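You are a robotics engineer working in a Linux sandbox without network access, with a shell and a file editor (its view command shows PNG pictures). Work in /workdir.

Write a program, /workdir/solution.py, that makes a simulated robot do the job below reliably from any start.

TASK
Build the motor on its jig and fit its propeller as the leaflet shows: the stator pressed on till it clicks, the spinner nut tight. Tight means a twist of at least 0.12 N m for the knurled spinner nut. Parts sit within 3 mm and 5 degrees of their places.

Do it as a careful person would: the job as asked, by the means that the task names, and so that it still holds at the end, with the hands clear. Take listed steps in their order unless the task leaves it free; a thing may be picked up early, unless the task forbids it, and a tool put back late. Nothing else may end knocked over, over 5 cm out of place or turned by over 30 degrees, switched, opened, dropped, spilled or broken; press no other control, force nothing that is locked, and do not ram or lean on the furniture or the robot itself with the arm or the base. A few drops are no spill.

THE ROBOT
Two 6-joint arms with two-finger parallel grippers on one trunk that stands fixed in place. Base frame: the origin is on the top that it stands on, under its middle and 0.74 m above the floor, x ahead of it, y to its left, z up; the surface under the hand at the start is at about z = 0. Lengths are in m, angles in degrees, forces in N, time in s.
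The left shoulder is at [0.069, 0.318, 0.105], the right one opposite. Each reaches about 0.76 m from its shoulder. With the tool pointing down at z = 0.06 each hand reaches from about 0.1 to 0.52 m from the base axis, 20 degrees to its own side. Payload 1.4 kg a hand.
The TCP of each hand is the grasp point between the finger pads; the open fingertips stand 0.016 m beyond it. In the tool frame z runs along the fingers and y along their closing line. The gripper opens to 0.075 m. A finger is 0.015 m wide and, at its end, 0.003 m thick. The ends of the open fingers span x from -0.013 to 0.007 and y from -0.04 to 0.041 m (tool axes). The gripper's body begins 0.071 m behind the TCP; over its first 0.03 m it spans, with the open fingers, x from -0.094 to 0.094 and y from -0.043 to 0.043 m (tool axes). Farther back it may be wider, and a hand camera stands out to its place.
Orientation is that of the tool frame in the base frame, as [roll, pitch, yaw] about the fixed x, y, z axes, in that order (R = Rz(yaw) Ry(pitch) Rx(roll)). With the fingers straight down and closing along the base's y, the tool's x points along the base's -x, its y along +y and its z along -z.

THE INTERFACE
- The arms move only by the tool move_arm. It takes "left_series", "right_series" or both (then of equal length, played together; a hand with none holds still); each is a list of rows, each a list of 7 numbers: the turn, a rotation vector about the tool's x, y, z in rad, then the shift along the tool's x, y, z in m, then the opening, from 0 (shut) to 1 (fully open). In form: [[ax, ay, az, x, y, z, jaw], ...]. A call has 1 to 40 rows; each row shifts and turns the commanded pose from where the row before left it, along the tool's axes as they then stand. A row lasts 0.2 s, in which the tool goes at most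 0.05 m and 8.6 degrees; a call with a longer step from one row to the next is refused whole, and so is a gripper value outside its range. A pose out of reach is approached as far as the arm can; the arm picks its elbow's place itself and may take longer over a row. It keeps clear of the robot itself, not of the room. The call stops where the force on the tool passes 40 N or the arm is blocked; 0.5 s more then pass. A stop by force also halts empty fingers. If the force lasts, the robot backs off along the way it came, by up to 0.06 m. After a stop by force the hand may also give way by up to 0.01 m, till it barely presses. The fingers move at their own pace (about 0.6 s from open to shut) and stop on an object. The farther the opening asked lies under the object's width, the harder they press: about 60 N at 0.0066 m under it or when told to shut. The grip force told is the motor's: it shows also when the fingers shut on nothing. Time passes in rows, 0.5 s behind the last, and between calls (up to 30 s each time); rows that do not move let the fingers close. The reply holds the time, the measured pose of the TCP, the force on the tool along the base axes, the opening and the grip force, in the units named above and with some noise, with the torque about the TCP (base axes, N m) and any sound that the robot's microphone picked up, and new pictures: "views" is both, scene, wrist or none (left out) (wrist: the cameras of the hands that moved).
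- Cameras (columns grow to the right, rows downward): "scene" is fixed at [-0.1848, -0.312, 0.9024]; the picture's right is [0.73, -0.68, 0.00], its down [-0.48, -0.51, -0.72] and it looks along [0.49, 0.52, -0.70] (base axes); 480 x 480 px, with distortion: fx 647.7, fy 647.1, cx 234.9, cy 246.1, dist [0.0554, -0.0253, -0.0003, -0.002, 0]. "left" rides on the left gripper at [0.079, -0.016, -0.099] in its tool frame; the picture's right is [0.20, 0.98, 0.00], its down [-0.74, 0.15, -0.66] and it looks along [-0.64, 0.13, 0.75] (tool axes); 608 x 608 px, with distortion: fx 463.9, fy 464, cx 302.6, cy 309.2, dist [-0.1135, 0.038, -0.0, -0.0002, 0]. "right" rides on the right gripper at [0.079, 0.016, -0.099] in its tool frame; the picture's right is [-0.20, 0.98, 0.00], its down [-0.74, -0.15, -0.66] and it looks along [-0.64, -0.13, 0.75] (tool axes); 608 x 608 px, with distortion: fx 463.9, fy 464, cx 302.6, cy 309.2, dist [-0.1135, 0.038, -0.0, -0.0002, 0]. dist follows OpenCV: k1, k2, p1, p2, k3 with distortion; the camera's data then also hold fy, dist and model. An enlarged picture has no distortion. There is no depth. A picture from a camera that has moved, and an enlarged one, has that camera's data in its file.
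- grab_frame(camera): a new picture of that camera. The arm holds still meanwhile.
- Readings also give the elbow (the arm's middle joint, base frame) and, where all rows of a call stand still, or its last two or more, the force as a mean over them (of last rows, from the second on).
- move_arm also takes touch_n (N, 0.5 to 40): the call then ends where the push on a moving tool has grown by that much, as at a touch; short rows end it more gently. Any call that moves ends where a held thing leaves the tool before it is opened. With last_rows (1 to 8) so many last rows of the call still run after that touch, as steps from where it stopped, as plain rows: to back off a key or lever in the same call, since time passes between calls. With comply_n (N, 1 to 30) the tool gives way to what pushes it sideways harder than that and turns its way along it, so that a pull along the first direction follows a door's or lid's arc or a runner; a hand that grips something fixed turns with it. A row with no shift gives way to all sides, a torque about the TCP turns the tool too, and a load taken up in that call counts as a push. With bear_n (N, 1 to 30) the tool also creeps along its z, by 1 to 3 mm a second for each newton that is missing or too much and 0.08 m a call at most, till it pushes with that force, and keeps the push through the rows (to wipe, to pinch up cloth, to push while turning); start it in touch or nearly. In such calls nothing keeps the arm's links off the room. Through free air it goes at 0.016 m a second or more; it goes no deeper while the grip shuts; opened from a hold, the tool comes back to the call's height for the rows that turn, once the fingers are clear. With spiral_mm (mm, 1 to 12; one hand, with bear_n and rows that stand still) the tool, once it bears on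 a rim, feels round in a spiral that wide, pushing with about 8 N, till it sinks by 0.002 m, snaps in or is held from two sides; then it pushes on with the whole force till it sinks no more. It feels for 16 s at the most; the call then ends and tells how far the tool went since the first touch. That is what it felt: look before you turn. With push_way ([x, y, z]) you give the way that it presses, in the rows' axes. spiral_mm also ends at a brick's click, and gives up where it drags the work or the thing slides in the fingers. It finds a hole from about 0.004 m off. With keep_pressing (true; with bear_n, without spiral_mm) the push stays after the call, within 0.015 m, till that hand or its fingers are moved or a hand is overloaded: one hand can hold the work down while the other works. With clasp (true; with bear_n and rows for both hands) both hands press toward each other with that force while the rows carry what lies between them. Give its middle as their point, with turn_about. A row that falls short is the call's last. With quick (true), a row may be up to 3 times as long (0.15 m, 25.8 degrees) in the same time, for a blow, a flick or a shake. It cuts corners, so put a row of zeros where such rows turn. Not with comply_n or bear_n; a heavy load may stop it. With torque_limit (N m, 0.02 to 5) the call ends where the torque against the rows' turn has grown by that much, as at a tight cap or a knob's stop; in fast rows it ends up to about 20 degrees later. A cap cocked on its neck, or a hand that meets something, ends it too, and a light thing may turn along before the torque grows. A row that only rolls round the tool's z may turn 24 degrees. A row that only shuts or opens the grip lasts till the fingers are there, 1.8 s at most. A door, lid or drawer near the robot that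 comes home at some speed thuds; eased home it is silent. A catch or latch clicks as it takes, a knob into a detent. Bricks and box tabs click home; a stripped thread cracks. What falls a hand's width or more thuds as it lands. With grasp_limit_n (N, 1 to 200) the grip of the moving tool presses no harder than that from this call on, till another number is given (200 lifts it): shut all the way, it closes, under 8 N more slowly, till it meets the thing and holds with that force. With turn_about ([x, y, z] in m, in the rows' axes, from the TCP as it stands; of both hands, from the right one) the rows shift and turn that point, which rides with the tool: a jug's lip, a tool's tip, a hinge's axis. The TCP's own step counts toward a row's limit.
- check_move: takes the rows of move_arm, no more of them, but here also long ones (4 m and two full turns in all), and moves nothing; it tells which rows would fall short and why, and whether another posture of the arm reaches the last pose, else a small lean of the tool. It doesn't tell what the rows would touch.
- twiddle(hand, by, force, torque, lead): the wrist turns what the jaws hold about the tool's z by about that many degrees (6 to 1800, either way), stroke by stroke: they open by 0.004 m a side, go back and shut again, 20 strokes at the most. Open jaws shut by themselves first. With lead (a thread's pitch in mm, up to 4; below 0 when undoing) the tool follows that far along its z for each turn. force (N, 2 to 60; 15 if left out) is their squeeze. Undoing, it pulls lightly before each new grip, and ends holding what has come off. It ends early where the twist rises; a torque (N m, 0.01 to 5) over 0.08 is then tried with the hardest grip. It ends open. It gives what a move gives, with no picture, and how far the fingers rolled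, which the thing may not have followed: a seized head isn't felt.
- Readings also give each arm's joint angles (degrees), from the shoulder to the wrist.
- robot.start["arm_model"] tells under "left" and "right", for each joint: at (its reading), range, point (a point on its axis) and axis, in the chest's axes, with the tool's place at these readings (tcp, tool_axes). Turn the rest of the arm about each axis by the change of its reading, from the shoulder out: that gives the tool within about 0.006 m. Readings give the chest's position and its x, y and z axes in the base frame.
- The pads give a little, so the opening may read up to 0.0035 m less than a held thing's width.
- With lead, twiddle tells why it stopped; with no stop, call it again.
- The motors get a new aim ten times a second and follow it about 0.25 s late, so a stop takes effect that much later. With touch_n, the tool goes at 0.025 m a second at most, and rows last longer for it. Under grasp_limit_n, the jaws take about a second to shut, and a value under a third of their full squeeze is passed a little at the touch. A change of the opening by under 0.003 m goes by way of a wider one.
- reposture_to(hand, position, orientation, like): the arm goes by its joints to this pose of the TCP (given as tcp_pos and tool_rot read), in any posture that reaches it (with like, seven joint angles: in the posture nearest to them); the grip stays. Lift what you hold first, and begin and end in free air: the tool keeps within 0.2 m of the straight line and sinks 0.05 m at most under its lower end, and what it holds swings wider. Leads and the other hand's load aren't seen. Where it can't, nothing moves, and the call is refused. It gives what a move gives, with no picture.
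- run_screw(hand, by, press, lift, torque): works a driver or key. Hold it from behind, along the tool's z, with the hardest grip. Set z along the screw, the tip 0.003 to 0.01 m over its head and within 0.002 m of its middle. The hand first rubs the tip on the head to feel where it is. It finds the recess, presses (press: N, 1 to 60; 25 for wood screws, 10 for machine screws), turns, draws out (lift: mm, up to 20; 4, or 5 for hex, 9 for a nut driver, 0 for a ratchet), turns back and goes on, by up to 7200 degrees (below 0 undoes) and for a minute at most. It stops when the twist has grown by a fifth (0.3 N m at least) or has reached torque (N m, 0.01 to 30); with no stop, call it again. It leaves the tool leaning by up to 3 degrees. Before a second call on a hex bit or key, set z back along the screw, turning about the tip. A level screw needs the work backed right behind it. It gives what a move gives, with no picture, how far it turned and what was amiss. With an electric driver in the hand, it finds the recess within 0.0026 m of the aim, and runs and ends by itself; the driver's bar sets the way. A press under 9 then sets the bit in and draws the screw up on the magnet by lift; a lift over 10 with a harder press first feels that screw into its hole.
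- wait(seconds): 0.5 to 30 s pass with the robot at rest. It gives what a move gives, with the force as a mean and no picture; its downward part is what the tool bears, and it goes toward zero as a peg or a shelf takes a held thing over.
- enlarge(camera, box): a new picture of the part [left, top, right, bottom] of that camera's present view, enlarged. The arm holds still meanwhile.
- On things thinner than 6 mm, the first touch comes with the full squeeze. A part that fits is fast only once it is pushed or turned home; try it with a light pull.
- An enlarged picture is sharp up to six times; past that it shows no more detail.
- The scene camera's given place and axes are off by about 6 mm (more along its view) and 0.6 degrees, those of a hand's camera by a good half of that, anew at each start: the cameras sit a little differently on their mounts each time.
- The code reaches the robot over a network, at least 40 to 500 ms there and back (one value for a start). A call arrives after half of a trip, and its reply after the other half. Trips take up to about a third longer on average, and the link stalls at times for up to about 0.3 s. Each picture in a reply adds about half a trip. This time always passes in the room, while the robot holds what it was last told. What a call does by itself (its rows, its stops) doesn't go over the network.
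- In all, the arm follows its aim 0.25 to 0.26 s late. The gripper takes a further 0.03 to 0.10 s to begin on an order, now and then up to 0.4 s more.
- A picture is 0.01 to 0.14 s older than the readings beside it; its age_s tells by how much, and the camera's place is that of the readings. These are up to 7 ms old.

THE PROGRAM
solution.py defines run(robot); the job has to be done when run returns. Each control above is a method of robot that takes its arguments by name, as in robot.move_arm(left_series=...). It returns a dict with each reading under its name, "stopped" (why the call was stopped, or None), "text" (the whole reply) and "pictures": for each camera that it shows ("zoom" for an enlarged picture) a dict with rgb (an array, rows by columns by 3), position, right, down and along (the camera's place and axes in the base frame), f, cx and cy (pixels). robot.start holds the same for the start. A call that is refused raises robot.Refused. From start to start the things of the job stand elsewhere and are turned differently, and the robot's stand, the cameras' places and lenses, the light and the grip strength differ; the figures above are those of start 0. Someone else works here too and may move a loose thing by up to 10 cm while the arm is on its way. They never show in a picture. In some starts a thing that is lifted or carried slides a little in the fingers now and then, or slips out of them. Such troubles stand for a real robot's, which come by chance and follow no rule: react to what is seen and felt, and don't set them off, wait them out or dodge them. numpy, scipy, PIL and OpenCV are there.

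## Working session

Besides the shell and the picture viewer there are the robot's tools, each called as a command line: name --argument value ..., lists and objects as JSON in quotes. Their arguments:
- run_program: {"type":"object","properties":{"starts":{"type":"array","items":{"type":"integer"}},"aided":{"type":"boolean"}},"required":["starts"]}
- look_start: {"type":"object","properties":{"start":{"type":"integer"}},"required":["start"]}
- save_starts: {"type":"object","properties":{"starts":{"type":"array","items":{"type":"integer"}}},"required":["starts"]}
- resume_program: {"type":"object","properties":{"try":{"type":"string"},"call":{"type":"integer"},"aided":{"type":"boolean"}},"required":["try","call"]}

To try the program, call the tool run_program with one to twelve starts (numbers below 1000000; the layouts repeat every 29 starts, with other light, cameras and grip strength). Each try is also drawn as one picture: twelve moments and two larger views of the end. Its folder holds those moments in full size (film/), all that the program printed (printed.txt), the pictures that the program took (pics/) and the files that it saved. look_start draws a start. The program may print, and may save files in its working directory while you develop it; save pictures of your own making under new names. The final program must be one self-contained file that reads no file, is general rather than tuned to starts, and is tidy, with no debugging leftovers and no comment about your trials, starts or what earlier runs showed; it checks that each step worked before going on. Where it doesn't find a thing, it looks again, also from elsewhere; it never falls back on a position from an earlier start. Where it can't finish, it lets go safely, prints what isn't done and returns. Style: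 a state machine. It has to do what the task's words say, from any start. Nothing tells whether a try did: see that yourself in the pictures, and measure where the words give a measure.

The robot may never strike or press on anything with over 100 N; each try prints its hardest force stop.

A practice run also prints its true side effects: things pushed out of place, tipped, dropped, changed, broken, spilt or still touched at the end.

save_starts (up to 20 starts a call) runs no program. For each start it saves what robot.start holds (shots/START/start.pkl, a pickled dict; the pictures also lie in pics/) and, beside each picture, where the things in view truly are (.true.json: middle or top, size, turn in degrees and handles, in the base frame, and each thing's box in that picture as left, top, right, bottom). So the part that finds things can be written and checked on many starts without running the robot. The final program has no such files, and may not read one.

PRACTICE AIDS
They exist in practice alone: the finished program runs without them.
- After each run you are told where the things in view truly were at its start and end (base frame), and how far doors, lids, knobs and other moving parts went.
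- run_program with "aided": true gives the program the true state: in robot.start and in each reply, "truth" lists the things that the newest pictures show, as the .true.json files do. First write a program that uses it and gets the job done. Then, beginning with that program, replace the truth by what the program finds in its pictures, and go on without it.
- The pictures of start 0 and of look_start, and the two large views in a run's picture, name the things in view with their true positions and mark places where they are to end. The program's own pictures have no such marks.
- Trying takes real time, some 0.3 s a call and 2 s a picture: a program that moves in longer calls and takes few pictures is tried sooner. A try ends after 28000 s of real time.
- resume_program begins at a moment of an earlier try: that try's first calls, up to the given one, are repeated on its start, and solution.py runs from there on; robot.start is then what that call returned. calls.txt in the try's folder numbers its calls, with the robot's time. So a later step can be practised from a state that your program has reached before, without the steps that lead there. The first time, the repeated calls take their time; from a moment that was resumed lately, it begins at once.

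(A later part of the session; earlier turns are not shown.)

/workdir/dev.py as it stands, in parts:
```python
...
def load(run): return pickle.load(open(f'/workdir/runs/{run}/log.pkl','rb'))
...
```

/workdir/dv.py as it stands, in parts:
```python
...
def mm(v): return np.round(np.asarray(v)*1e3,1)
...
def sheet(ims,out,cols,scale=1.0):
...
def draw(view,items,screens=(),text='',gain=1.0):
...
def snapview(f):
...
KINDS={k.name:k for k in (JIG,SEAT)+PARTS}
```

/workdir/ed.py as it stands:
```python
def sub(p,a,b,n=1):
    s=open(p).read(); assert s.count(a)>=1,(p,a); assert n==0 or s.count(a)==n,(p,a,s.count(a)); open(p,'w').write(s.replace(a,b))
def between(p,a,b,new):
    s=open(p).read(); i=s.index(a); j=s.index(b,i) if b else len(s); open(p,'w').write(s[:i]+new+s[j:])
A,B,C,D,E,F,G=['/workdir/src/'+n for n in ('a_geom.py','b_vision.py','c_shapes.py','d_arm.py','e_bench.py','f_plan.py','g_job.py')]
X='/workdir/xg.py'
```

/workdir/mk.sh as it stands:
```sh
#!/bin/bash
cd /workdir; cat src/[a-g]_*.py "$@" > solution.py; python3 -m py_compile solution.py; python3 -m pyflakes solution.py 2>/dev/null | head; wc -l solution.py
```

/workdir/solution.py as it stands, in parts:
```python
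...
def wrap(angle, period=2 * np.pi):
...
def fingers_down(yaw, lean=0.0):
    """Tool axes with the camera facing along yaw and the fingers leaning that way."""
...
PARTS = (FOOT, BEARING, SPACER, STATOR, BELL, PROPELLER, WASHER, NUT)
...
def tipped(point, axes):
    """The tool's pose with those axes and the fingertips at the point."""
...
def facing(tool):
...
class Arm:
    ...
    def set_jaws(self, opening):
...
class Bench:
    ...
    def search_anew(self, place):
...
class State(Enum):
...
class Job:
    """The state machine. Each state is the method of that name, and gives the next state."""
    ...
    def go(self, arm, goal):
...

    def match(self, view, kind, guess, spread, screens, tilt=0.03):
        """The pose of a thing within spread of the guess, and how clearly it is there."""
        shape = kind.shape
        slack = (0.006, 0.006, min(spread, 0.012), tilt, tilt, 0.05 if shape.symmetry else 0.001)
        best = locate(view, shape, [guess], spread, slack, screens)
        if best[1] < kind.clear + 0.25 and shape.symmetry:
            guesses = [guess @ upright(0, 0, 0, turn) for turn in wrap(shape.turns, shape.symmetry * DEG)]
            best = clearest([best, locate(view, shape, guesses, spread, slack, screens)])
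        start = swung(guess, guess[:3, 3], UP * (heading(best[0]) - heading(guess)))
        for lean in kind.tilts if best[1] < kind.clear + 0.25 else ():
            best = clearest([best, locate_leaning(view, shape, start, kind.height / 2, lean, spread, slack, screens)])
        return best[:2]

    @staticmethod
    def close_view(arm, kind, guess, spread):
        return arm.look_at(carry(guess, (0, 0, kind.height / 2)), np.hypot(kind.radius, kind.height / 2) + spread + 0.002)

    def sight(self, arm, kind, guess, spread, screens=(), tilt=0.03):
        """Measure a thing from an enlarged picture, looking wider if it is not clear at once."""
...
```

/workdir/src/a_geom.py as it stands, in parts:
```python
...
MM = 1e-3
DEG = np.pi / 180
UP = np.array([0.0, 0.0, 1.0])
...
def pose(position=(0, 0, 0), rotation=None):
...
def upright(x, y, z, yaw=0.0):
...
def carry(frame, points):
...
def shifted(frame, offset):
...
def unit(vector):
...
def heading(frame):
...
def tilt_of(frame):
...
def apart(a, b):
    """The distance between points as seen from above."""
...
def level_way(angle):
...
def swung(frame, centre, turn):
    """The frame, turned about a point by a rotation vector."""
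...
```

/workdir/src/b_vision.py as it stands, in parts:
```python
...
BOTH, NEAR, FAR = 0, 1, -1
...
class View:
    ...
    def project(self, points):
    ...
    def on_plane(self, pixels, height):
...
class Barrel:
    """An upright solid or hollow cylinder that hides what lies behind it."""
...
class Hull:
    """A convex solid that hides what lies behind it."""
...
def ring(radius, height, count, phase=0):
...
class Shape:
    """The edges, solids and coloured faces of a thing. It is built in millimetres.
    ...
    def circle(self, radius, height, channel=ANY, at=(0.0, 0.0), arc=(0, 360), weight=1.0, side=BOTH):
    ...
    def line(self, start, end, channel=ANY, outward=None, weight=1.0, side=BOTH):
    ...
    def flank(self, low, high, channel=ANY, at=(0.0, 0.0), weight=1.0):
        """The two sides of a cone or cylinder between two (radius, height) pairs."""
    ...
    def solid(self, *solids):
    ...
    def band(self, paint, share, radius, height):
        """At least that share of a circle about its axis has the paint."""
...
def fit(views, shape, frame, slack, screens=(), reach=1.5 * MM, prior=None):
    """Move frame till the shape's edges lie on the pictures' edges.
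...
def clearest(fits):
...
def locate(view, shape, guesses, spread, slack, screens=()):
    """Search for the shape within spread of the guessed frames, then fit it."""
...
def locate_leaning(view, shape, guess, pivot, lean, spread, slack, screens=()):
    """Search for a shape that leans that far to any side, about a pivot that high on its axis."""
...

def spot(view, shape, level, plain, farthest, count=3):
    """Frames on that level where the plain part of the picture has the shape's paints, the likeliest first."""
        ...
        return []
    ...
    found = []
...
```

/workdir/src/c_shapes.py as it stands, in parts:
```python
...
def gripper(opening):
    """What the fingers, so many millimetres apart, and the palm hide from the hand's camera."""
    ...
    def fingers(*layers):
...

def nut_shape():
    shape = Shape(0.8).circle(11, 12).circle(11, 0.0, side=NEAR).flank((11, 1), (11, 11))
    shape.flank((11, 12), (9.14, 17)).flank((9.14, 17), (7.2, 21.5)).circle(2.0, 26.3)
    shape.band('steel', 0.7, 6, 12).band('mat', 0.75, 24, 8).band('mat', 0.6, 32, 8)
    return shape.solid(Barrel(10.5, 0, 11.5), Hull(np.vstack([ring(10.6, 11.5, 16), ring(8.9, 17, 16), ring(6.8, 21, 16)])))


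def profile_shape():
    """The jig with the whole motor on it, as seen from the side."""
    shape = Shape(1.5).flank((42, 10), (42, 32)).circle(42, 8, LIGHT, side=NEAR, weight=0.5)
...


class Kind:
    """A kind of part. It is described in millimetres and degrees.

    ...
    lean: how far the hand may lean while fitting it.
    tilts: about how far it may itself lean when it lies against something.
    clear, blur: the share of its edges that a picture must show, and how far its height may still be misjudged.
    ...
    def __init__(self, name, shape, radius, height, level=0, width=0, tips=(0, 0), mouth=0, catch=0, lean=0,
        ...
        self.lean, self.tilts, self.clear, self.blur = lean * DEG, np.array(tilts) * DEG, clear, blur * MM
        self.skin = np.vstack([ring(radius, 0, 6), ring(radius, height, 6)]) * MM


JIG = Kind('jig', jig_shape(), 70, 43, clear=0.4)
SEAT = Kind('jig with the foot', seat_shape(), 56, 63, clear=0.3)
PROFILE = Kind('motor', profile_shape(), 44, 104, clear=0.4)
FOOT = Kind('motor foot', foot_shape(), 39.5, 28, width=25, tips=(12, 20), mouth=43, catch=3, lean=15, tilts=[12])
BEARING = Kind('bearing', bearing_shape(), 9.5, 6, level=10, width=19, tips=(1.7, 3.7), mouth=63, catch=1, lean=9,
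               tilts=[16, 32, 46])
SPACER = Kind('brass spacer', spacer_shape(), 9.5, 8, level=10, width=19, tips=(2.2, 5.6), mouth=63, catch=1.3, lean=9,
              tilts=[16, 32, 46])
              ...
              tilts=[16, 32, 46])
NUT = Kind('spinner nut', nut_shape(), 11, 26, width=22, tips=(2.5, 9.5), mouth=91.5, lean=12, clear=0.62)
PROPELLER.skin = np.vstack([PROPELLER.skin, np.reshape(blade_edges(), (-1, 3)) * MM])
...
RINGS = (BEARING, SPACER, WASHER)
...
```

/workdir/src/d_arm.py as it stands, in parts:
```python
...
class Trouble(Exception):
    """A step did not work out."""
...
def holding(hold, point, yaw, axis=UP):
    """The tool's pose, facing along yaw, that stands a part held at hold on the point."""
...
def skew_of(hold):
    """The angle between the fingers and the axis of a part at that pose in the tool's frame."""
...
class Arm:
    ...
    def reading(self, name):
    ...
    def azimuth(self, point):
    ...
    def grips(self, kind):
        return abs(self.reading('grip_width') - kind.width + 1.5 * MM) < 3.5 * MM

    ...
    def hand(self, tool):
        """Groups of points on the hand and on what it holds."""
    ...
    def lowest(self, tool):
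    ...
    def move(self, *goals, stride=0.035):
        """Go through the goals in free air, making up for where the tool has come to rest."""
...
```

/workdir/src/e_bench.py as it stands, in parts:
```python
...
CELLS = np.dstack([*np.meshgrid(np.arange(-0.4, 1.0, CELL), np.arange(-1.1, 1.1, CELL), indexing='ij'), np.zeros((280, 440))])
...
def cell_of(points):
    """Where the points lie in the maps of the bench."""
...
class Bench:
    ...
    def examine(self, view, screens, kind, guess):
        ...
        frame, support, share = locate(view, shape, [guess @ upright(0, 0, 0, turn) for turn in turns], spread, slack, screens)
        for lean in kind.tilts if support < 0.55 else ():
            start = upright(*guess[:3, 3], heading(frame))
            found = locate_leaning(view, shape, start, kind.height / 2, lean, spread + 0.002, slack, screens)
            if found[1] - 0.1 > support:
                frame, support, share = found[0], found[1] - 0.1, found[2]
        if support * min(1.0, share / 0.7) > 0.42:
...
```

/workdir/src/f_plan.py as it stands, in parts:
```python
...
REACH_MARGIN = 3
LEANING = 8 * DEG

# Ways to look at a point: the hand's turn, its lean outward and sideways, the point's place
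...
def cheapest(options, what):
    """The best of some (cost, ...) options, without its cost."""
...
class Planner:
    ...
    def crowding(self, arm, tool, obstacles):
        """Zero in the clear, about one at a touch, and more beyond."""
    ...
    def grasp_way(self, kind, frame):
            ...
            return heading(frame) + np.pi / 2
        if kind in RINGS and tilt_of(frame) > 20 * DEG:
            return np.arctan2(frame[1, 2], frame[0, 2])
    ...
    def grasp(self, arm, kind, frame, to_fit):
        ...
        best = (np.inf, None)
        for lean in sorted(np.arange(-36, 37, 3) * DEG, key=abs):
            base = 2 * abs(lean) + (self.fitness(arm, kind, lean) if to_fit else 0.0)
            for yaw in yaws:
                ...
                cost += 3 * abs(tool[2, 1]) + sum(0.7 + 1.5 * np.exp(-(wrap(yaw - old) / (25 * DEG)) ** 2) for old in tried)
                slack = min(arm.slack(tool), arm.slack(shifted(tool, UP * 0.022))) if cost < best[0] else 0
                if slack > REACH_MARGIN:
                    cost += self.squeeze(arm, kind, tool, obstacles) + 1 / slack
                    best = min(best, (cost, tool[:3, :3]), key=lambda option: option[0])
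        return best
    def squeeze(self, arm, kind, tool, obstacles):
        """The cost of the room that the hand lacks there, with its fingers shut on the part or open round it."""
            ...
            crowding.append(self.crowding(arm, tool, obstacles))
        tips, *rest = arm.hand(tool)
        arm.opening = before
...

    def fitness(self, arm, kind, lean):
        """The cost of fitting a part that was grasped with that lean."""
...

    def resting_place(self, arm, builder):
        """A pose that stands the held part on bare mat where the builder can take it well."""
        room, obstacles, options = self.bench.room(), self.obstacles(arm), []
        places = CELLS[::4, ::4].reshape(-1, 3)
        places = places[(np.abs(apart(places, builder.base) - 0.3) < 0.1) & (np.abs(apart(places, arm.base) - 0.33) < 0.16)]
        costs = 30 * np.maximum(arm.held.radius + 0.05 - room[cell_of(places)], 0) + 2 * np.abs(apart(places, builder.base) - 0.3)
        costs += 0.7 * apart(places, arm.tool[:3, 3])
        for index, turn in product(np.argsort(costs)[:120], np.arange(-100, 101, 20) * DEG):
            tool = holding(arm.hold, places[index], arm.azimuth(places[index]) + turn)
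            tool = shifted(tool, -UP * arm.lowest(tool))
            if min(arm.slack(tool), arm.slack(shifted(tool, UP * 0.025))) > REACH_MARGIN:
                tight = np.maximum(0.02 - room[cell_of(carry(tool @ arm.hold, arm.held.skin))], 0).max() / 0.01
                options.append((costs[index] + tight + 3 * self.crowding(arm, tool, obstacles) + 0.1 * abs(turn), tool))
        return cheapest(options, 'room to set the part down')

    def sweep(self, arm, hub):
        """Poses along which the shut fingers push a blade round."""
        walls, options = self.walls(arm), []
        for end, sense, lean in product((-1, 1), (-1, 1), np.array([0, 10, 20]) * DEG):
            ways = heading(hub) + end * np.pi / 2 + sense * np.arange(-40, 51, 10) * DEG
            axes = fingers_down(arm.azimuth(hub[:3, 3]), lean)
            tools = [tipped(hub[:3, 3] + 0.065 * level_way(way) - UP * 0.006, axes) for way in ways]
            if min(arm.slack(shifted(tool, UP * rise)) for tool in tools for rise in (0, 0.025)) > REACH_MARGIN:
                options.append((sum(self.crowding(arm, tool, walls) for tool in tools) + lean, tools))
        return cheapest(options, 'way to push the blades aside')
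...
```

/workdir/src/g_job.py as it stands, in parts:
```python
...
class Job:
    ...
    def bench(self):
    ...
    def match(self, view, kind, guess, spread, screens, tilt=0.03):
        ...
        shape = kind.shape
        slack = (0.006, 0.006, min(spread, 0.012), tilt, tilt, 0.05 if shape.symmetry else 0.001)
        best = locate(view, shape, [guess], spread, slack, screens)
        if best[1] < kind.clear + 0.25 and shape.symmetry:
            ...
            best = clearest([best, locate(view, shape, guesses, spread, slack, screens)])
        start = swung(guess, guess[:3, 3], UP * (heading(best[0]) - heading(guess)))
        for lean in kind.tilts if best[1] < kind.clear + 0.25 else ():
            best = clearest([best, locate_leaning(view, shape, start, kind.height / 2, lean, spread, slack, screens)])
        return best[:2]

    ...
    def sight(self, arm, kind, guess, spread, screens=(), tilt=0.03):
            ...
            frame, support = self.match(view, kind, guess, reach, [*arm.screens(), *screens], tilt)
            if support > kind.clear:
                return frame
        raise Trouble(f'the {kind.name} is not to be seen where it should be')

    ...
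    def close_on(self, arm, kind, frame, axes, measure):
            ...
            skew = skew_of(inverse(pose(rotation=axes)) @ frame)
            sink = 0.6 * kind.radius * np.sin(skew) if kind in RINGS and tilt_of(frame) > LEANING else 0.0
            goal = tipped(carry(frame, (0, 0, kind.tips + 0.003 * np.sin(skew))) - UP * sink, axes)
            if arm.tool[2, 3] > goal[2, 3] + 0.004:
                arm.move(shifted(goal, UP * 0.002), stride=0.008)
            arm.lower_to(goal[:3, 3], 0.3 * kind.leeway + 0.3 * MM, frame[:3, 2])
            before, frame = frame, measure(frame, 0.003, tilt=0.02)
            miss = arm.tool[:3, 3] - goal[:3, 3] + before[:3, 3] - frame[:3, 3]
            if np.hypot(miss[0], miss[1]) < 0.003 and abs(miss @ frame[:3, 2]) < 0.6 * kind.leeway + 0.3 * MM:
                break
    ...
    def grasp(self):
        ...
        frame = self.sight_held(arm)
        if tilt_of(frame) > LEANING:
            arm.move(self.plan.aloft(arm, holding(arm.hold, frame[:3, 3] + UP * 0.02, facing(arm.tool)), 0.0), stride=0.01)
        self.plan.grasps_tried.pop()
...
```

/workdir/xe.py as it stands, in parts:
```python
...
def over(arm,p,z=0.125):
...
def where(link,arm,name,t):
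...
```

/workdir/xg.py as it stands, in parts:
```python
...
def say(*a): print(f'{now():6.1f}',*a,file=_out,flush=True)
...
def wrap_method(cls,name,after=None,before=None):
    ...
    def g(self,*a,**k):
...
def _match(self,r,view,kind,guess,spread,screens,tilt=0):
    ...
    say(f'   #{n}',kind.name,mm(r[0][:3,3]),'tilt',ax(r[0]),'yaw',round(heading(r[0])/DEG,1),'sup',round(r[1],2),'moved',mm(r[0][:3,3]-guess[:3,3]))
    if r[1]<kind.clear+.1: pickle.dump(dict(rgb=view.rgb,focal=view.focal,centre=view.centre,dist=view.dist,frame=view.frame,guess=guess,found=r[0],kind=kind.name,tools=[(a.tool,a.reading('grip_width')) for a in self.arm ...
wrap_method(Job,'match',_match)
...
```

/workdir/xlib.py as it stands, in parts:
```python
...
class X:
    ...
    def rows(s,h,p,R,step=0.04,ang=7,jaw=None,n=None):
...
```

View /tmp/m.png

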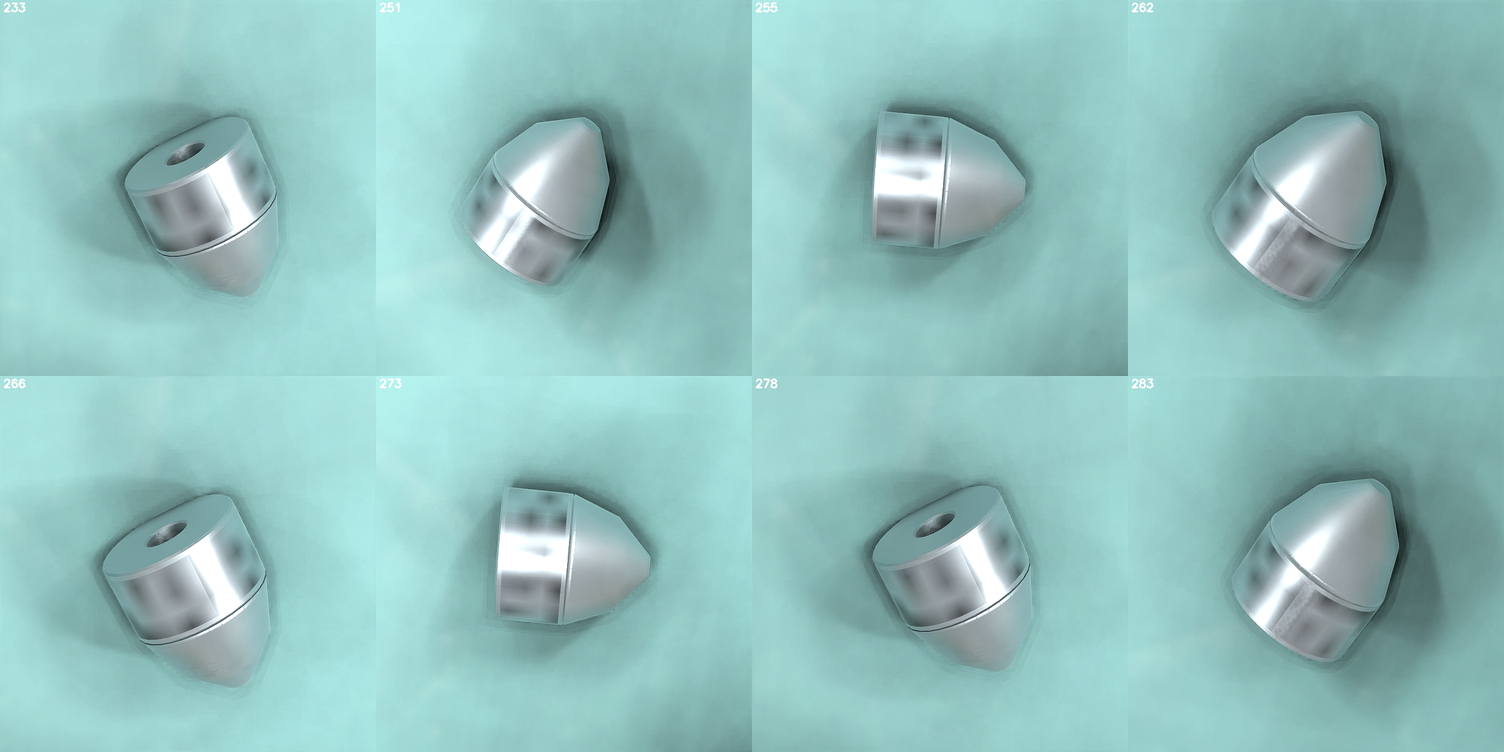

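```bash
cd /workdir && cat > t54.py <<'E'
exec(open('dv.py').read())
def nut2(kr=7.6,kz=20.5,tr=2.0,tz=26.0,bore=3.3,face=10.4):
    shape = Shape(0.8).circle(11, 12).circle(11, 0.0, side=NEAR).flank((11, 1), (11, 11))
    shape.flank((11, 12), (kr, kz)).flank((kr, kz), (tr, tz)).circle(2.0, 26.3).circle(bore,0.0).circle(face,0.0,side=FAR)
    return shape.solid(Barrel(10.5, 0, 11.5), Hull(np.vstack([ring(10.6, 11.5, 16), ring(kr-.4, kz-.2, 16), ring(tr-.4, tz-.2, 16)])))
def lying(view,shape,guess,pivot,radius,spread,screens,step=15):
    middle=carry(guess,(0,0,pivot)); line=middle-view.eye; middle=middle+line*(radius-middle[2])/line[2]
    flat=pose(middle-UP*pivot)
    G=[swung(flat,middle,level_way(w*DEG)*90*DEG) for w in range(0,360,step)]
    return locate(view,shape,G,spread,(.006,.006,.003,.1,.1,.2),screens)
if __name__=='__main__':
  ims=[]; R={}
  for n in (233,234,251,252,255,256,262,263,266,267,273,274,278,279,283,284):
    v,d=snapview(f'runs/037_start56/s{n}.pkl'); shape=nut2()
    sc=[(gripper(round(w/MM)),t) for t,w in d['tools']]
    sp=.01 if n in (233,251,255,262,266,273,278,283) else .025
    t0=time.time()
    f,s,_=lying(v,shape,d['guess'],.013,.011,sp,sc)
    f2,s2,_=fit([v],shape,f,(.006,.006,.003,.1,.1,.2),sc,1.5*MM)
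    print(n,mm(d['guess'][:3,3]),mm(f[:3,3]),'tilt',round(tilt_of(f)/DEG),'way',round(np.arctan2(f[1,2],f[0,2])/DEG),round(s,2),'|',mm(f2[:3,3]),round(tilt_of(f2)/DEG),round(s2,2),round(time.time()-t0,1))
    ims.append(draw(v,[(shape,f2)],sc,f'{n} {s2:.2f}',1.2))
  sheet(ims[::2],'/tmp/m.png',4,0.62)
E
python3 t54.py
```

```text
233 [199.1  38.3   1.6] [194.7  36.5   9.8] tilt 90 way 42 0.51 | [194.3  36.3  10.6] 89 0.75 0.3
234 [199.1  38.3   1.6] [196.5  33.   10.1] tilt 86 way 45 0.34 | [196.6  33.    9.8] 86 0.34 0.3
251 [211.3  47.   19.2] [194.5  35.5  10.9] tilt 88 way 34 0.6 | [194.9  35.6  12. ] 89 0.73 0.4
252 [211.3  47.   19.2] [213.5  38.6  10.4] tilt 90 way 163 0.34 | [213.5  38.6  10.4] 90 0.35 0.3
255 [199.1  49.3  19.8] [194.8  36.3  10.5] tilt 90 way 33 0.44 | [195.1  36.2  11.6] 90 0.77 0.3
256 [199.1  49.3  19.8] [211.2  38.6  12. ] tilt 90 way 148 0.33 | [211.   39.   13.3] 91 0.35 0.3
262 [203.8  36.6 -12. ] [195.5  35.1  10.2] tilt 86 way 39 0.73 | [195.3  35.7  11. ] 86 0.77 0.4
263 [203.8  36.6 -12. ] [197.   32.2  11. ] tilt 89 way 43 0.42 | [197.   32.1  10.7] 89 0.41 0.3
266 [206.6  42.7 -18.1] [194.9  37.1  11. ] tilt 91 way 32 0.51 | [195.9  37.3   9.8] 90 0.74 0.4
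267 [206.6  42.7 -18.1] [209.7  33.1   9.1] tilt 93 way 136 0.34 | [209.9  33.1   8.5] 93 0.33 0.3
273 [200.3  48.1  17.3] [195.4  36.3  10. ] tilt 89 way 31 0.45 | [195.5  36.3  12.2] 89 0.66 0.3
274 [200.3  48.1  17.3] [212.6  34.3  10.4] tilt 96 way 138 0.36 | [212.9  34.3  10.1] 97 0.37 0.3
278 [202.4  39.5  -3. ] [196.3  37.3   9.4] tilt 90 way 42 0.53 | [196.   36.9  10. ] 90 0.73 0.3
279 [202.4  39.5  -3. ] [210.5  33.4  11.1] tilt 97 way 137 0.36 | [211.2  33.5   9.8] 98 0.36 0.3
283 [200.4  40.   -0.1] [194.3  33.6  12.6] tilt 86 way 43 0.51 | [194.3  34.8  12.1] 83 0.67 0.3
284 [200.4  40.   -0.1] [198.5  41.3  11.1] tilt 85 way -57 0.3 | [198.1  41.4  12. ] 84 0.35 0.3
```

View /tmp/m.png

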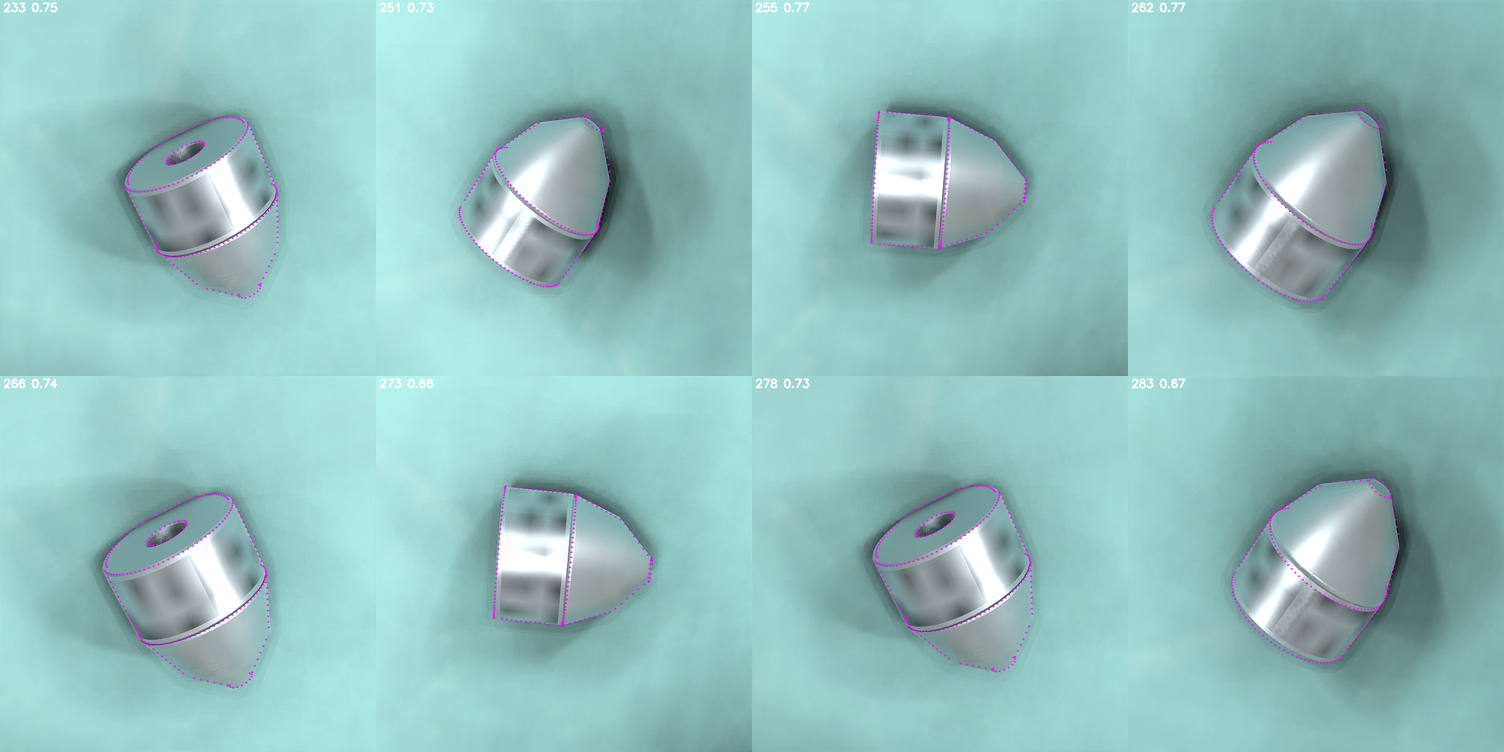

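```bash
cd /workdir && cp -r src old/src_v5 && cat > e19.py <<'E'
exec(open('ed.py').read())
sub(D,"""        return abs(self.reading('grip_width') - kind.width + 1.5 * MM) < 3.5 * MM""",
"""        return 0.93 * kind.width - 0.004 < self.reading('grip_width') < kind.width + 0.002""")
sub(B,'''def spot(view, shape''','''def locate_lying(view, shape, guess, pivot, spread, screens=()):
    """Search for a round shape that lies on its side on the bench, turned about a pivot that high on its axis."""
    middle = view.on_plane(view.project(carry(guess, (0, 0, pivot))), shape.radius)
    guesses = [swung(pose(middle - UP * pivot), middle, level_way(way * DEG) * np.pi / 2) for way in range(0, 360, 15)]
    slack = (0.006, 0.006, 0.003, 0.1, 0.1, 0.2)
    return fit([view], shape, locate(view, shape, guesses, spread, slack, screens)[0], slack, screens)


def spot(view, shape''')
between(C,"def nut_shape():","def profile_shape",'''def nut_shape():
    shape = Shape(0.8).circle(11, 12).circle(11, 0.0, side=NEAR).circle(10.4, 0.0, side=FAR).circle(3.3, 0.0)
    shape.flank((11, 1), (11, 11)).flank((11, 12), (7.6, 20.5)).flank((7.6, 20.5), (2.0, 26.0)).circle(2.0, 26.3)
    shape.band('steel', 0.7, 6, 12).band('mat', 0.75, 24, 8).band('mat', 0.6, 32, 8)
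    cone = Hull(np.vstack([ring(10.6, 11.5, 16), ring(7.2, 20.3, 16), ring(1.6, 25.8, 16)]))
    return shape.solid(Barrel(10.5, -0.1, 11.5), cone)


''')
sub(E,'''        for lean in kind.tilts if support < 0.55 else ():
            start = upright(*guess[:3, 3], heading(frame))
            found = locate_leaning(view, shape, start, kind.height / 2, lean, spread + 0.002, slack, screens)
            if found[1] - 0.1 > support:
''','''        start = upright(*guess[:3, 3], heading(frame))
        for found in kind.askew(view, start, spread + 0.002, slack, screens) if support < 0.55 else ():
            if found[1] - 0.1 > support:
''')
sub(C,'''        self.skin = np.vstack([ring(radius, 0, 6), ring(radius, height, 6)]) * MM
''','''        self.skin = np.vstack([ring(radius, 0, 6), ring(radius, height, 6)]) * MM

    def askew(self, view, guess, spread, slack, screens):
        """Fits of the part as it may lean against something, or lie on its side on the bench."""
        for lean in self.tilts:
            if lean < LYING:
                yield locate_leaning(view, self.shape, guess, self.height / 2, lean, spread, slack, screens)
            elif guess[2, 3] < self.height:
                yield locate_lying(view, self.shape, guess, self.height / 2, spread, screens)
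''')
sub(C,"tilts: about how far it may itself lean when it lies against something.","tilts: about how far it may itself lean when it lies against something or has fallen over.")
sub(C,"class Kind:","LEANING, LYING = 8 * DEG, 60 * DEG\n\n\nclass Kind:")
sub(F,"LEANING = 8 * DEG\n","")
sub(C,"mouth=91.5, lean=12, clear=0.62)","mouth=91.5, lean=12, tilts=[90],\n           clear=0.62)")
sub(G,'''0.05 if shape.symmetry else 0.001)
        best = locate''','''0.05 if shape.symmetry else tilt)
        best = locate''')
sub(G,'''        start = swung(guess, guess[:3, 3], UP * (heading(best[0]) - heading(guess)))
        for lean in kind.tilts if best[1] < kind.clear + 0.25 else ():
            best = clearest([best, locate_leaning(view, shape, start, kind.height / 2, lean, spread, slack, screens)])
''','''        if best[1] < kind.clear + 0.25:
            start = swung(guess, guess[:3, 3], UP * (heading(best[0]) - heading(guess)))
            best = clearest([best, *kind.askew(view, start, spread, slack, screens)])
''')
sub(G,'''            if support > kind.clear:
                return frame
        raise Trouble(f'the {kind.name} is not to be seen where''','''            if support > kind.clear - 0.1 * (tilt_of(frame) > LYING):
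                return frame
        raise Trouble(f'the {kind.name} is not to be seen where''')
# planner
sub(F,"        if kind in RINGS and tilt_of(frame) > 20 * DEG:","        if tilt_of(frame) > 20 * DEG:")
sub(F,"""        for lean in sorted(np.arange(-36, 37, 3) * DEG, key=abs):
""","""        most = 90 if tilt_of(frame) > LYING else 36
        for lean in sorted(np.arange(-most, most + 1, 3) * DEG, key=abs):
""")
sub(F,"""                slack = min(arm.slack(tool), arm.slack(shifted(tool, UP * 0.022))) if cost < best[0] else 0
                if slack > REACH_MARGIN:
                    cost += self.squeeze(arm, kind, tool, obstacles) + 1 / slack
""","""                slack = min(arm.slack(tool), arm.slack(shifted(tool, UP * 0.022))) if cost < best[0] else 0
                if slack > REACH_MARGIN:
                    cost += self.squeeze(arm, kind, tool, obstacles) + self.scraping(arm, tool) + 1 / slack
""")
between(F,"        tips, *rest = arm.hand(tool)","    def fitness",'''        tips = arm.hand(tool)[0]
        arm.opening = before
        return 5 * max(crowding) + 0.5 * (1 - self.bench.bare[cell_of(tips)].mean())

    def scraping(self, arm, tool):
        """The cost of a leaning hand's palm or camera coming near the bench, the more so where that is not bare."""
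        _, fingers, *body = arm.hand(tool)[:5]
        body = np.vstack(body)
        room = min(fingers[:, 2].min() / 0.014, (body[:, 2] / np.where(self.bench.bare[cell_of(body)], 0.02, 0.03)).min())
        return 5 * max(1 - room, 0) ** 2 if room > 0 else np.inf

''')
between(F,"    def resting_place","    def sweep",'''    def resting_place(self, arm, builder):
        """A pose that stands the held part on bare mat where the builder can take it well.

        A part that is held very askew may be left tilted by so little that it tips upright.
        """
        room, obstacles, best = self.bench.room(), self.obstacles(arm), (np.inf, None)
        places = CELLS[::4, ::4].reshape(-1, 3)
        places = places[(np.abs(apart(places, builder.base) - 0.3) < 0.1) & (np.abs(apart(places, arm.base) - 0.33) < 0.16)]
        costs = 30 * np.maximum(arm.held.radius + 0.05 - room[cell_of(places)], 0) + 2 * np.abs(apart(places, builder.base) - 0.3)
        costs += 0.7 * apart(places, arm.tool[:3, 3])
        tilts = np.arange(0, np.clip(skew_of(arm.hold) - 22 * DEG, DEG, 37 * DEG), 6 * DEG)
        for index, turn, tilt in product(np.argsort(costs)[:120], np.arange(-100, 101, 20) * DEG, tilts):
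            place, cost = places[index], costs[index] + 0.1 * abs(turn) + 2 * tilt
            if cost < best[0]:
                tool = holding(arm.hold, place, arm.azimuth(place) + turn)
                tool = swung(tool, place, unit(np.cross(UP, tool[:3, 2])) * tilt)
                tool = shifted(tool, -UP * (arm.lowest(tool) - 1e-6))
                if min(arm.slack(tool), arm.slack(shifted(tool, UP * 0.025))) > REACH_MARGIN:
                    cost += np.maximum(0.02 - room[cell_of(carry(tool @ arm.hold, arm.held.skin))], 0).max() / 0.01
                    cost += 3 * self.crowding(arm, tool, obstacles) + self.scraping(arm, tool)
                    best = min(best, (cost, tool), key=lambda option: option[0])
        return cheapest([best], 'room to set the part down')

''')
sub(G,'''            sink = 0.6 * kind.radius * np.sin(skew) if kind in RINGS and tilt_of(frame) > LEANING else 0.0
''','''            sink = 0.6 * kind.radius * np.sin(skew) if kind in (*RINGS, NUT) and tilt_of(frame) > LEANING else 0.0
            normal = frame[:3, 2] if tilt_of(frame) < LYING else UP
''')
sub(G,"0.3 * kind.leeway + 0.3 * MM, frame[:3, 2])","0.3 * kind.leeway + 0.3 * MM, normal)")
sub(G,"abs(miss @ frame[:3, 2]) < 0.6","abs(miss @ normal) < 0.6")
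sub(G,"""        if tilt_of(frame) > LEANING:
            arm.move(self.plan.aloft""","""        if LEANING < tilt_of(frame) < LYING:
            arm.move(self.plan.aloft""")
E
python3 e19.py && ./mk.sh xg.py && cat > t55.py <<'E'
exec(open('dv.py').read())
def old():
    shape = Shape(0.8).circle(11, 12).circle(11, 0.0, side=NEAR).flank((11, 1), (11, 11))
    shape.flank((11, 12), (9.14, 17)).flank((9.14, 17), (7.2, 21.5)).circle(2.0, 26.3)
    return shape.solid(Barrel(10.5, 0, 11.5), Hull(np.vstack([ring(10.6, 11.5, 16), ring(8.9, 17, 16), ring(6.8, 21, 16)])))
O=old(); rows=[]
for f in sorted(glob.glob('runs/03[4-7]_start*/s*.pkl')):
    if '037_start56' in f: continue
    d=pickle.load(open(f,'rb'))
    if d['kind']!='spinner nut': continue
    v,d=snapview(f); sc=[(gripper(round(w/MM)),t) for t,w in d['tools']]
    sl=(.006,.006,.003,.03,.03,.03)
    a=locate(v,O,[d['guess']],.003,sl,sc); b=locate(v,NUT.shape,[d['guess']],.003,sl,sc)
    c=locate_lying(v,NUT.shape,d['guess'],.013,.005,sc)[1] if d['guess'][2,3]<.026 else 0
    rows.append((a[1],b[1],np.linalg.norm(a[0][:3,3]-b[0][:3,3])*1e3,c,d['guess'][2,3]*1e3))
R=np.array(rows); print(len(R)); g=R[R[:,0]>.5]; print(len(g),g.mean(0),np.percentile(g[:,1]-g[:,0],[0,10,50,90,100]),np.percentile(g[:,2],[50,90,100])); print(R[R[:,0]<=.5]); print('lying max',np.sort(R[:,3])[-8:])
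E
python3 t55.py
```

```text
2565 solution.py
10
7 [ 0.78  0.72  0.9   0.11 61.94] [-0.23 -0.16 -0.02 -0.01 -0.  ] [0.62 2.17 2.99]
[[ 0.31  0.3   3.94  0.37 -0.88]
 [ 0.27  0.33  3.8   0.36 -0.88]
 [ 0.32  0.31  1.93  0.39  2.12]]
lying max [0.   0.   0.   0.35 0.36 0.37 0.39 0.44]
```

```bash
cd /workdir && cat > t56.py <<'E'
src=open('t55.py').read().split("O=old()")[0]; exec(src)
O=old(); ims=[]
for f in sorted(glob.glob('runs/03[4-7]_start*/s*.pkl')):
    if '037_start56' in f: continue
    d=pickle.load(open(f,'rb'))
    if d['kind']!='spinner nut': continue
    v,d=snapview(f); sc=[(gripper(round(w/MM)),t) for t,w in d['tools']]
    sl=(.006,.006,.003,.03,.03,.03)
    a=locate(v,O,[d['guess']],.003,sl,sc); b=locate(v,NUT.shape,[d['guess']],.003,sl,sc)
    if a[1]>.5:
        print(f,mm(a[0][:3,3]),mm(b[0][:3,3]),round(a[1],2),round(b[1],2))
        ims.append(draw(v,[(NUT.shape,b[0])],sc,f'{a[1]:.2f} {b[1]:.2f}',1.2))
sheet(ims,'/tmp/m.png',4,0.62)
E
python3 t56.py
```

```text
runs/034_start60/s230.pkl [333.9 -50.8  92. ] [333.7 -50.9  92.3] 0.85 0.84
runs/034_start61/s208.pkl [284.7 244.6  90.9] [284.4 244.6  91.4] 0.83 0.81
runs/035_start20/s185.pkl [552.4 -35.3   2. ] [552.5 -35.3   2. ] 0.6 0.58
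runs/035_start69/s221.pkl [ 331.  -167.4   -0.9] [ 331.  -167.4   -0.9] 0.7 0.68
runs/035_start69/s259.pkl [332.9  45.7  91.2] [332.6  45.9  91.7] 0.84 0.84
runs/037_start50/s247.pkl [335.  -49.   91.2] [336.6 -48.6  88.8] 0.85 0.63
runs/037_start53/s257.pkl [331.6  46.   91.1] [332.6  45.5  89.9] 0.82 0.7
```

View /tmp/m.png

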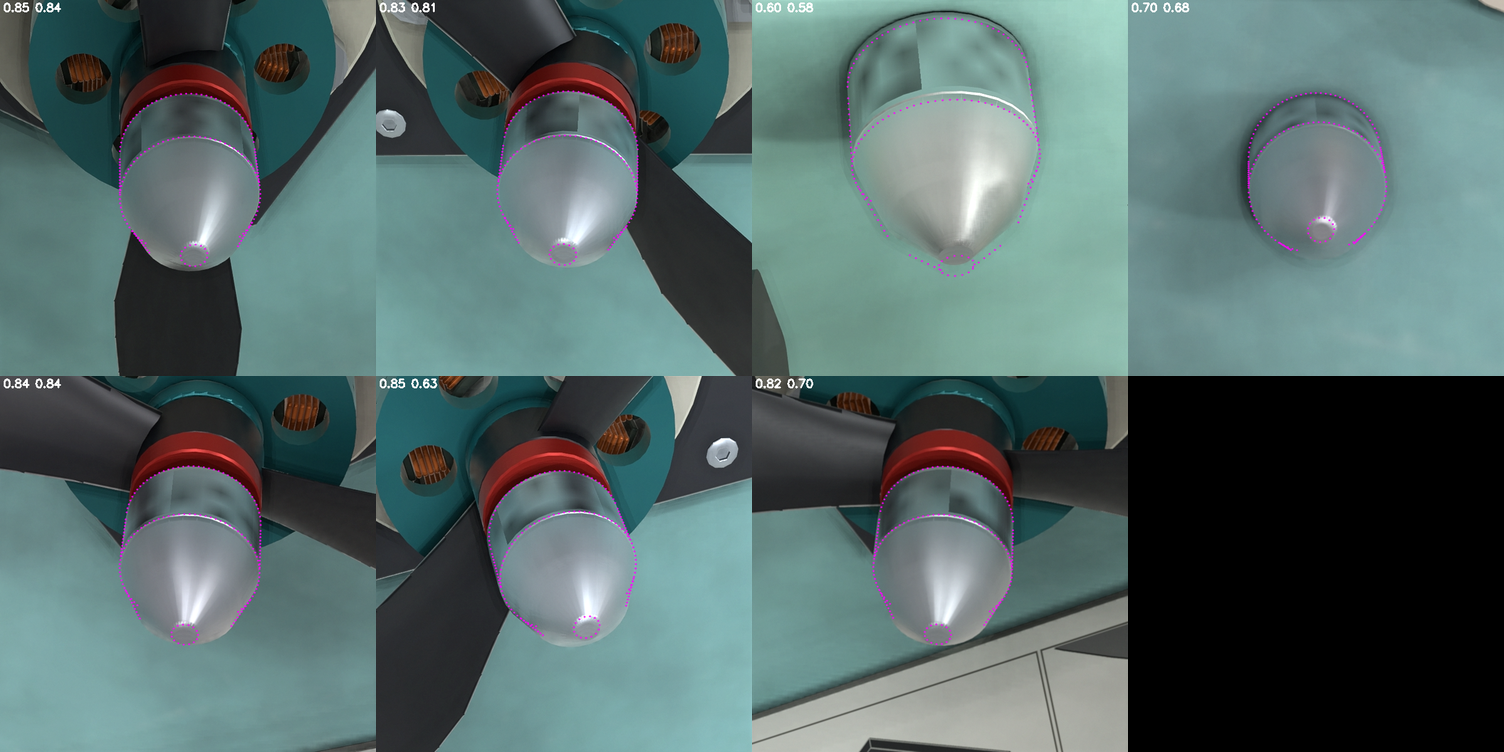

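```bash
cd /workdir && cat > t57.py <<'E'
exec(open('dv.py').read())
K=dict(KINDS); K[PROFILE.name]=PROFILE
rows={}
for f in sorted(glob.glob('runs/03[5-7]_start*/s*.pkl')):
    if '037_start56' in f: continue
    v,d=snapview(f); k=K[d['kind']]
    sc=[(gripper(round(w/MM)),t) for t,w in d['tools']]
    if d['jig'] is not None and k not in (JIG,SEAT,PROFILE): sc+=[(K[n].cover,d['jig']@fr) for n,fr in d['motor'] if K[n] is not k]
    sl=(.006,.006,.003,.03,.03,.03)
    a=fit([v],k.shape,d['found'],(1e-5,)*6,sc,.3*MM); b=fit([v],k.shape,d['found'],sl,sc,1.5*MM)
    rows.setdefault(k.name,[]).append((a[1],b[1],np.linalg.norm(b[0][:3,3]-d['found'][:3,3])*1e3,f))
for n,R in rows.items():
    k=K[n]; print(n,len(R),'clear',k.clear)
    for a,b,m,f in R:
        if b>a+.08 or (a<k.clear<b): print('   ',f[5:],round(a,2),round(b,2),round(m,1))
E
python3 t57.py
```

```text
motor foot 35 clear 0.5
    035_start25/s045.pkl 0.46 0.52 1.2
    037_start52/s031.pkl 0.5 0.81 3.6
    037_start57/s035.pkl 0.53 0.81 3.7
bearing 66 clear 0.5
    035_start23/s099.pkl 0.56 0.74 0.2
    035_start25/s062.pkl 0.19 0.34 5.4
    035_start69/s097.pkl 0.49 0.56 2.2
    035_start70/s049.pkl 0.23 0.35 4.6
    037_start50/s105.pkl 0.56 0.69 2.2
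    037_start53/s109.pkl 0.51 0.7 2.7
brass spacer 17 clear 0.5
    037_start75/s078.pkl 0.57 0.76 5.3
stator 43 clear 0.5
    035_start24/s133.pkl 0.51 0.87 6.0
    037_start51/s123.pkl 0.49 0.5 0.8
rotor bell 121 clear 0.42
    035_start25/s159.pkl 0.32 0.79 2.3
    035_start25/s209.pkl 0.42 0.8 2.0
    035_start25/s210.pkl 0.5 0.79 1.9
    035_start25/s226.pkl 0.48 0.85 1.8
    035_start69/s255.pkl 0.39 0.54 2.3
    037_start50/s243.pkl 0.41 0.49 2.3
    037_start53/s157.pkl 0.2 0.29 0.6
propeller 44 clear 0.5
    035_start26/s198.pkl 0.6 0.7 5.3
    035_start69/s187.pkl 0.43 0.59 1.0
    037_start52/s155.pkl 0.36 0.54 4.0
    037_start53/s187.pkl 0.38 0.59 3.0
    037_start75/s172.pkl 0.39 0.67 1.5
red washer 36 clear 0.5
    035_start22/s227.pkl 0.49 0.52 1.4
    037_start57/s212.pkl 0.48 0.5 2.8
    037_start75/s197.pkl 0.73 0.92 2.0
spinner nut 8 clear 0.62
    035_start20/s183.pkl 0.55 0.81 0.2
    035_start20/s184.pkl 0.57 0.77 2.5
    035_start20/s185.pkl 0.57 0.82 1.3
    035_start69/s259.pkl 0.5 0.84 3.9
    037_start50/s214.pkl 0.63 0.85 2.6
    037_start53/s257.pkl 0.61 0.83 4.0
```

```bash
cd /workdir && cat > e20.py <<'E'
exec(open('ed.py').read())
between(G,"    def match(self","    @staticmethod\n    def close_view",'''    def match(self, view, kind, guess, spread, screens, tilt=0.03):
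        """The pose of a thing within spread of the guess, and how clearly it is there."""
        shape, sure = kind.shape, kind.clear + 0.25
        slack = (0.006, 0.006, min(spread, 0.012), tilt, tilt, 0.05 if shape.symmetry else tilt)
        best = locate(view, shape, [guess], spread, slack, screens)
        if best[1] < sure and shape.symmetry:
            guesses = [guess @ upright(0, 0, 0, turn) for turn in wrap(shape.turns, shape.symmetry * DEG)]
            best = clearest([best, locate(view, shape, guesses, spread, slack, screens)])
        if best[1] < sure:
            again = fit([view], shape, best[0], slack, screens)
            best = again if again[1] > best[1] + 0.1 else best
        if best[1] < sure:
            start = swung(guess, guess[:3, 3], UP * (heading(best[0]) - heading(guess)))
            best = clearest([best, *kind.askew(view, start, spread, slack, screens)])
        return best[:2]

''')
sub(X,"if r[1]<kind.clear+.1: pickle","if r[1]<kind.clear+.1 or kind is NUT and tilt_of(r[0])>.3: pickle")
E
python3 e20.py; cat > xt.py <<'E'

# ---- practice: topple the nut and take it again
STEPS=((NUT,0.087),); PARTS=(NUT,); _cyc=[0]; _rng=np.random.default_rng()
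def _topple(self):
    arm=self.builder; _cyc[0]+=1
    say('CYCLE',_cyc[0],'skew',round(skew_of(arm.hold)/DEG),'relays',self.relays)
    if _cyc[0]>3: return State.FINISH
    room=self.bench.room(); O=self.plan.obstacles(arm); P=CELLS[::4,::4].reshape(-1,3)
    P=P[(room[cell_of(P)]>0.07)&(apart(P,arm.base)<0.45)&(apart(P,arm.base)>0.17)&(P[:,0]>0.1)]
    for _ in range(3000):
        p=P[_rng.integers(len(P))]; tool=tipped(p+UP*0.045,fingers_down(_rng.uniform(-np.pi,np.pi),-56*DEG))
        if min(arm.slack(tool),arm.slack(shifted(tool,UP*.05)))>6 and self.plan.crowding(arm,tool,O)<.01 and arm.lowest(tool)>.015: break
    self.go(arm,shifted(tool,UP*.05)); arm.move(tool); arm.set_jaws(.06); arm.held=None; arm.move(shifted(tool,UP*.06))
    say('TOPPLED at',mm(p),'facing',round(facing(tool)/DEG))
    self.focus=p; self.bench.search_anew(p); self.bench.mistakes=[]; self.plan.visited=[]; self.plan.grasps_tried=[]
    self.views=self.setbacks=self.relays=0
    return State.FIND
Job.fit=_topple
wrap_method(Planner,'resting_place',lambda self,r,arm,b:say('   rest',mm(r[:3,3]),'tilt',round(tilt_of(r@arm.hold)/DEG),'lean',round(-np.arcsin(r[2,0])/DEG),'low',mm([g[:,2].min() for g in arm.hand(r)])))
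E
./mk.sh xg.py xt.py; grep -n "dict(STEPS)" solution.py | head -3
```

```text
2587 solution.py
2278:        height = jig[2, 3] + np.interp(self.turned, (0, RUNNING_DOWN), (NUT.mouth, dict(STEPS)[NUT])) + 0.001
2334:        frame = self.sight_blades(arm, axis @ upright(0, 0, dict(STEPS)[PROPELLER]), self.motor_screens(PROPELLER))
2400:        if dict(self.plan.motor)[NUT][2, 3] > dict(STEPS)[NUT] + 0.0025:
```

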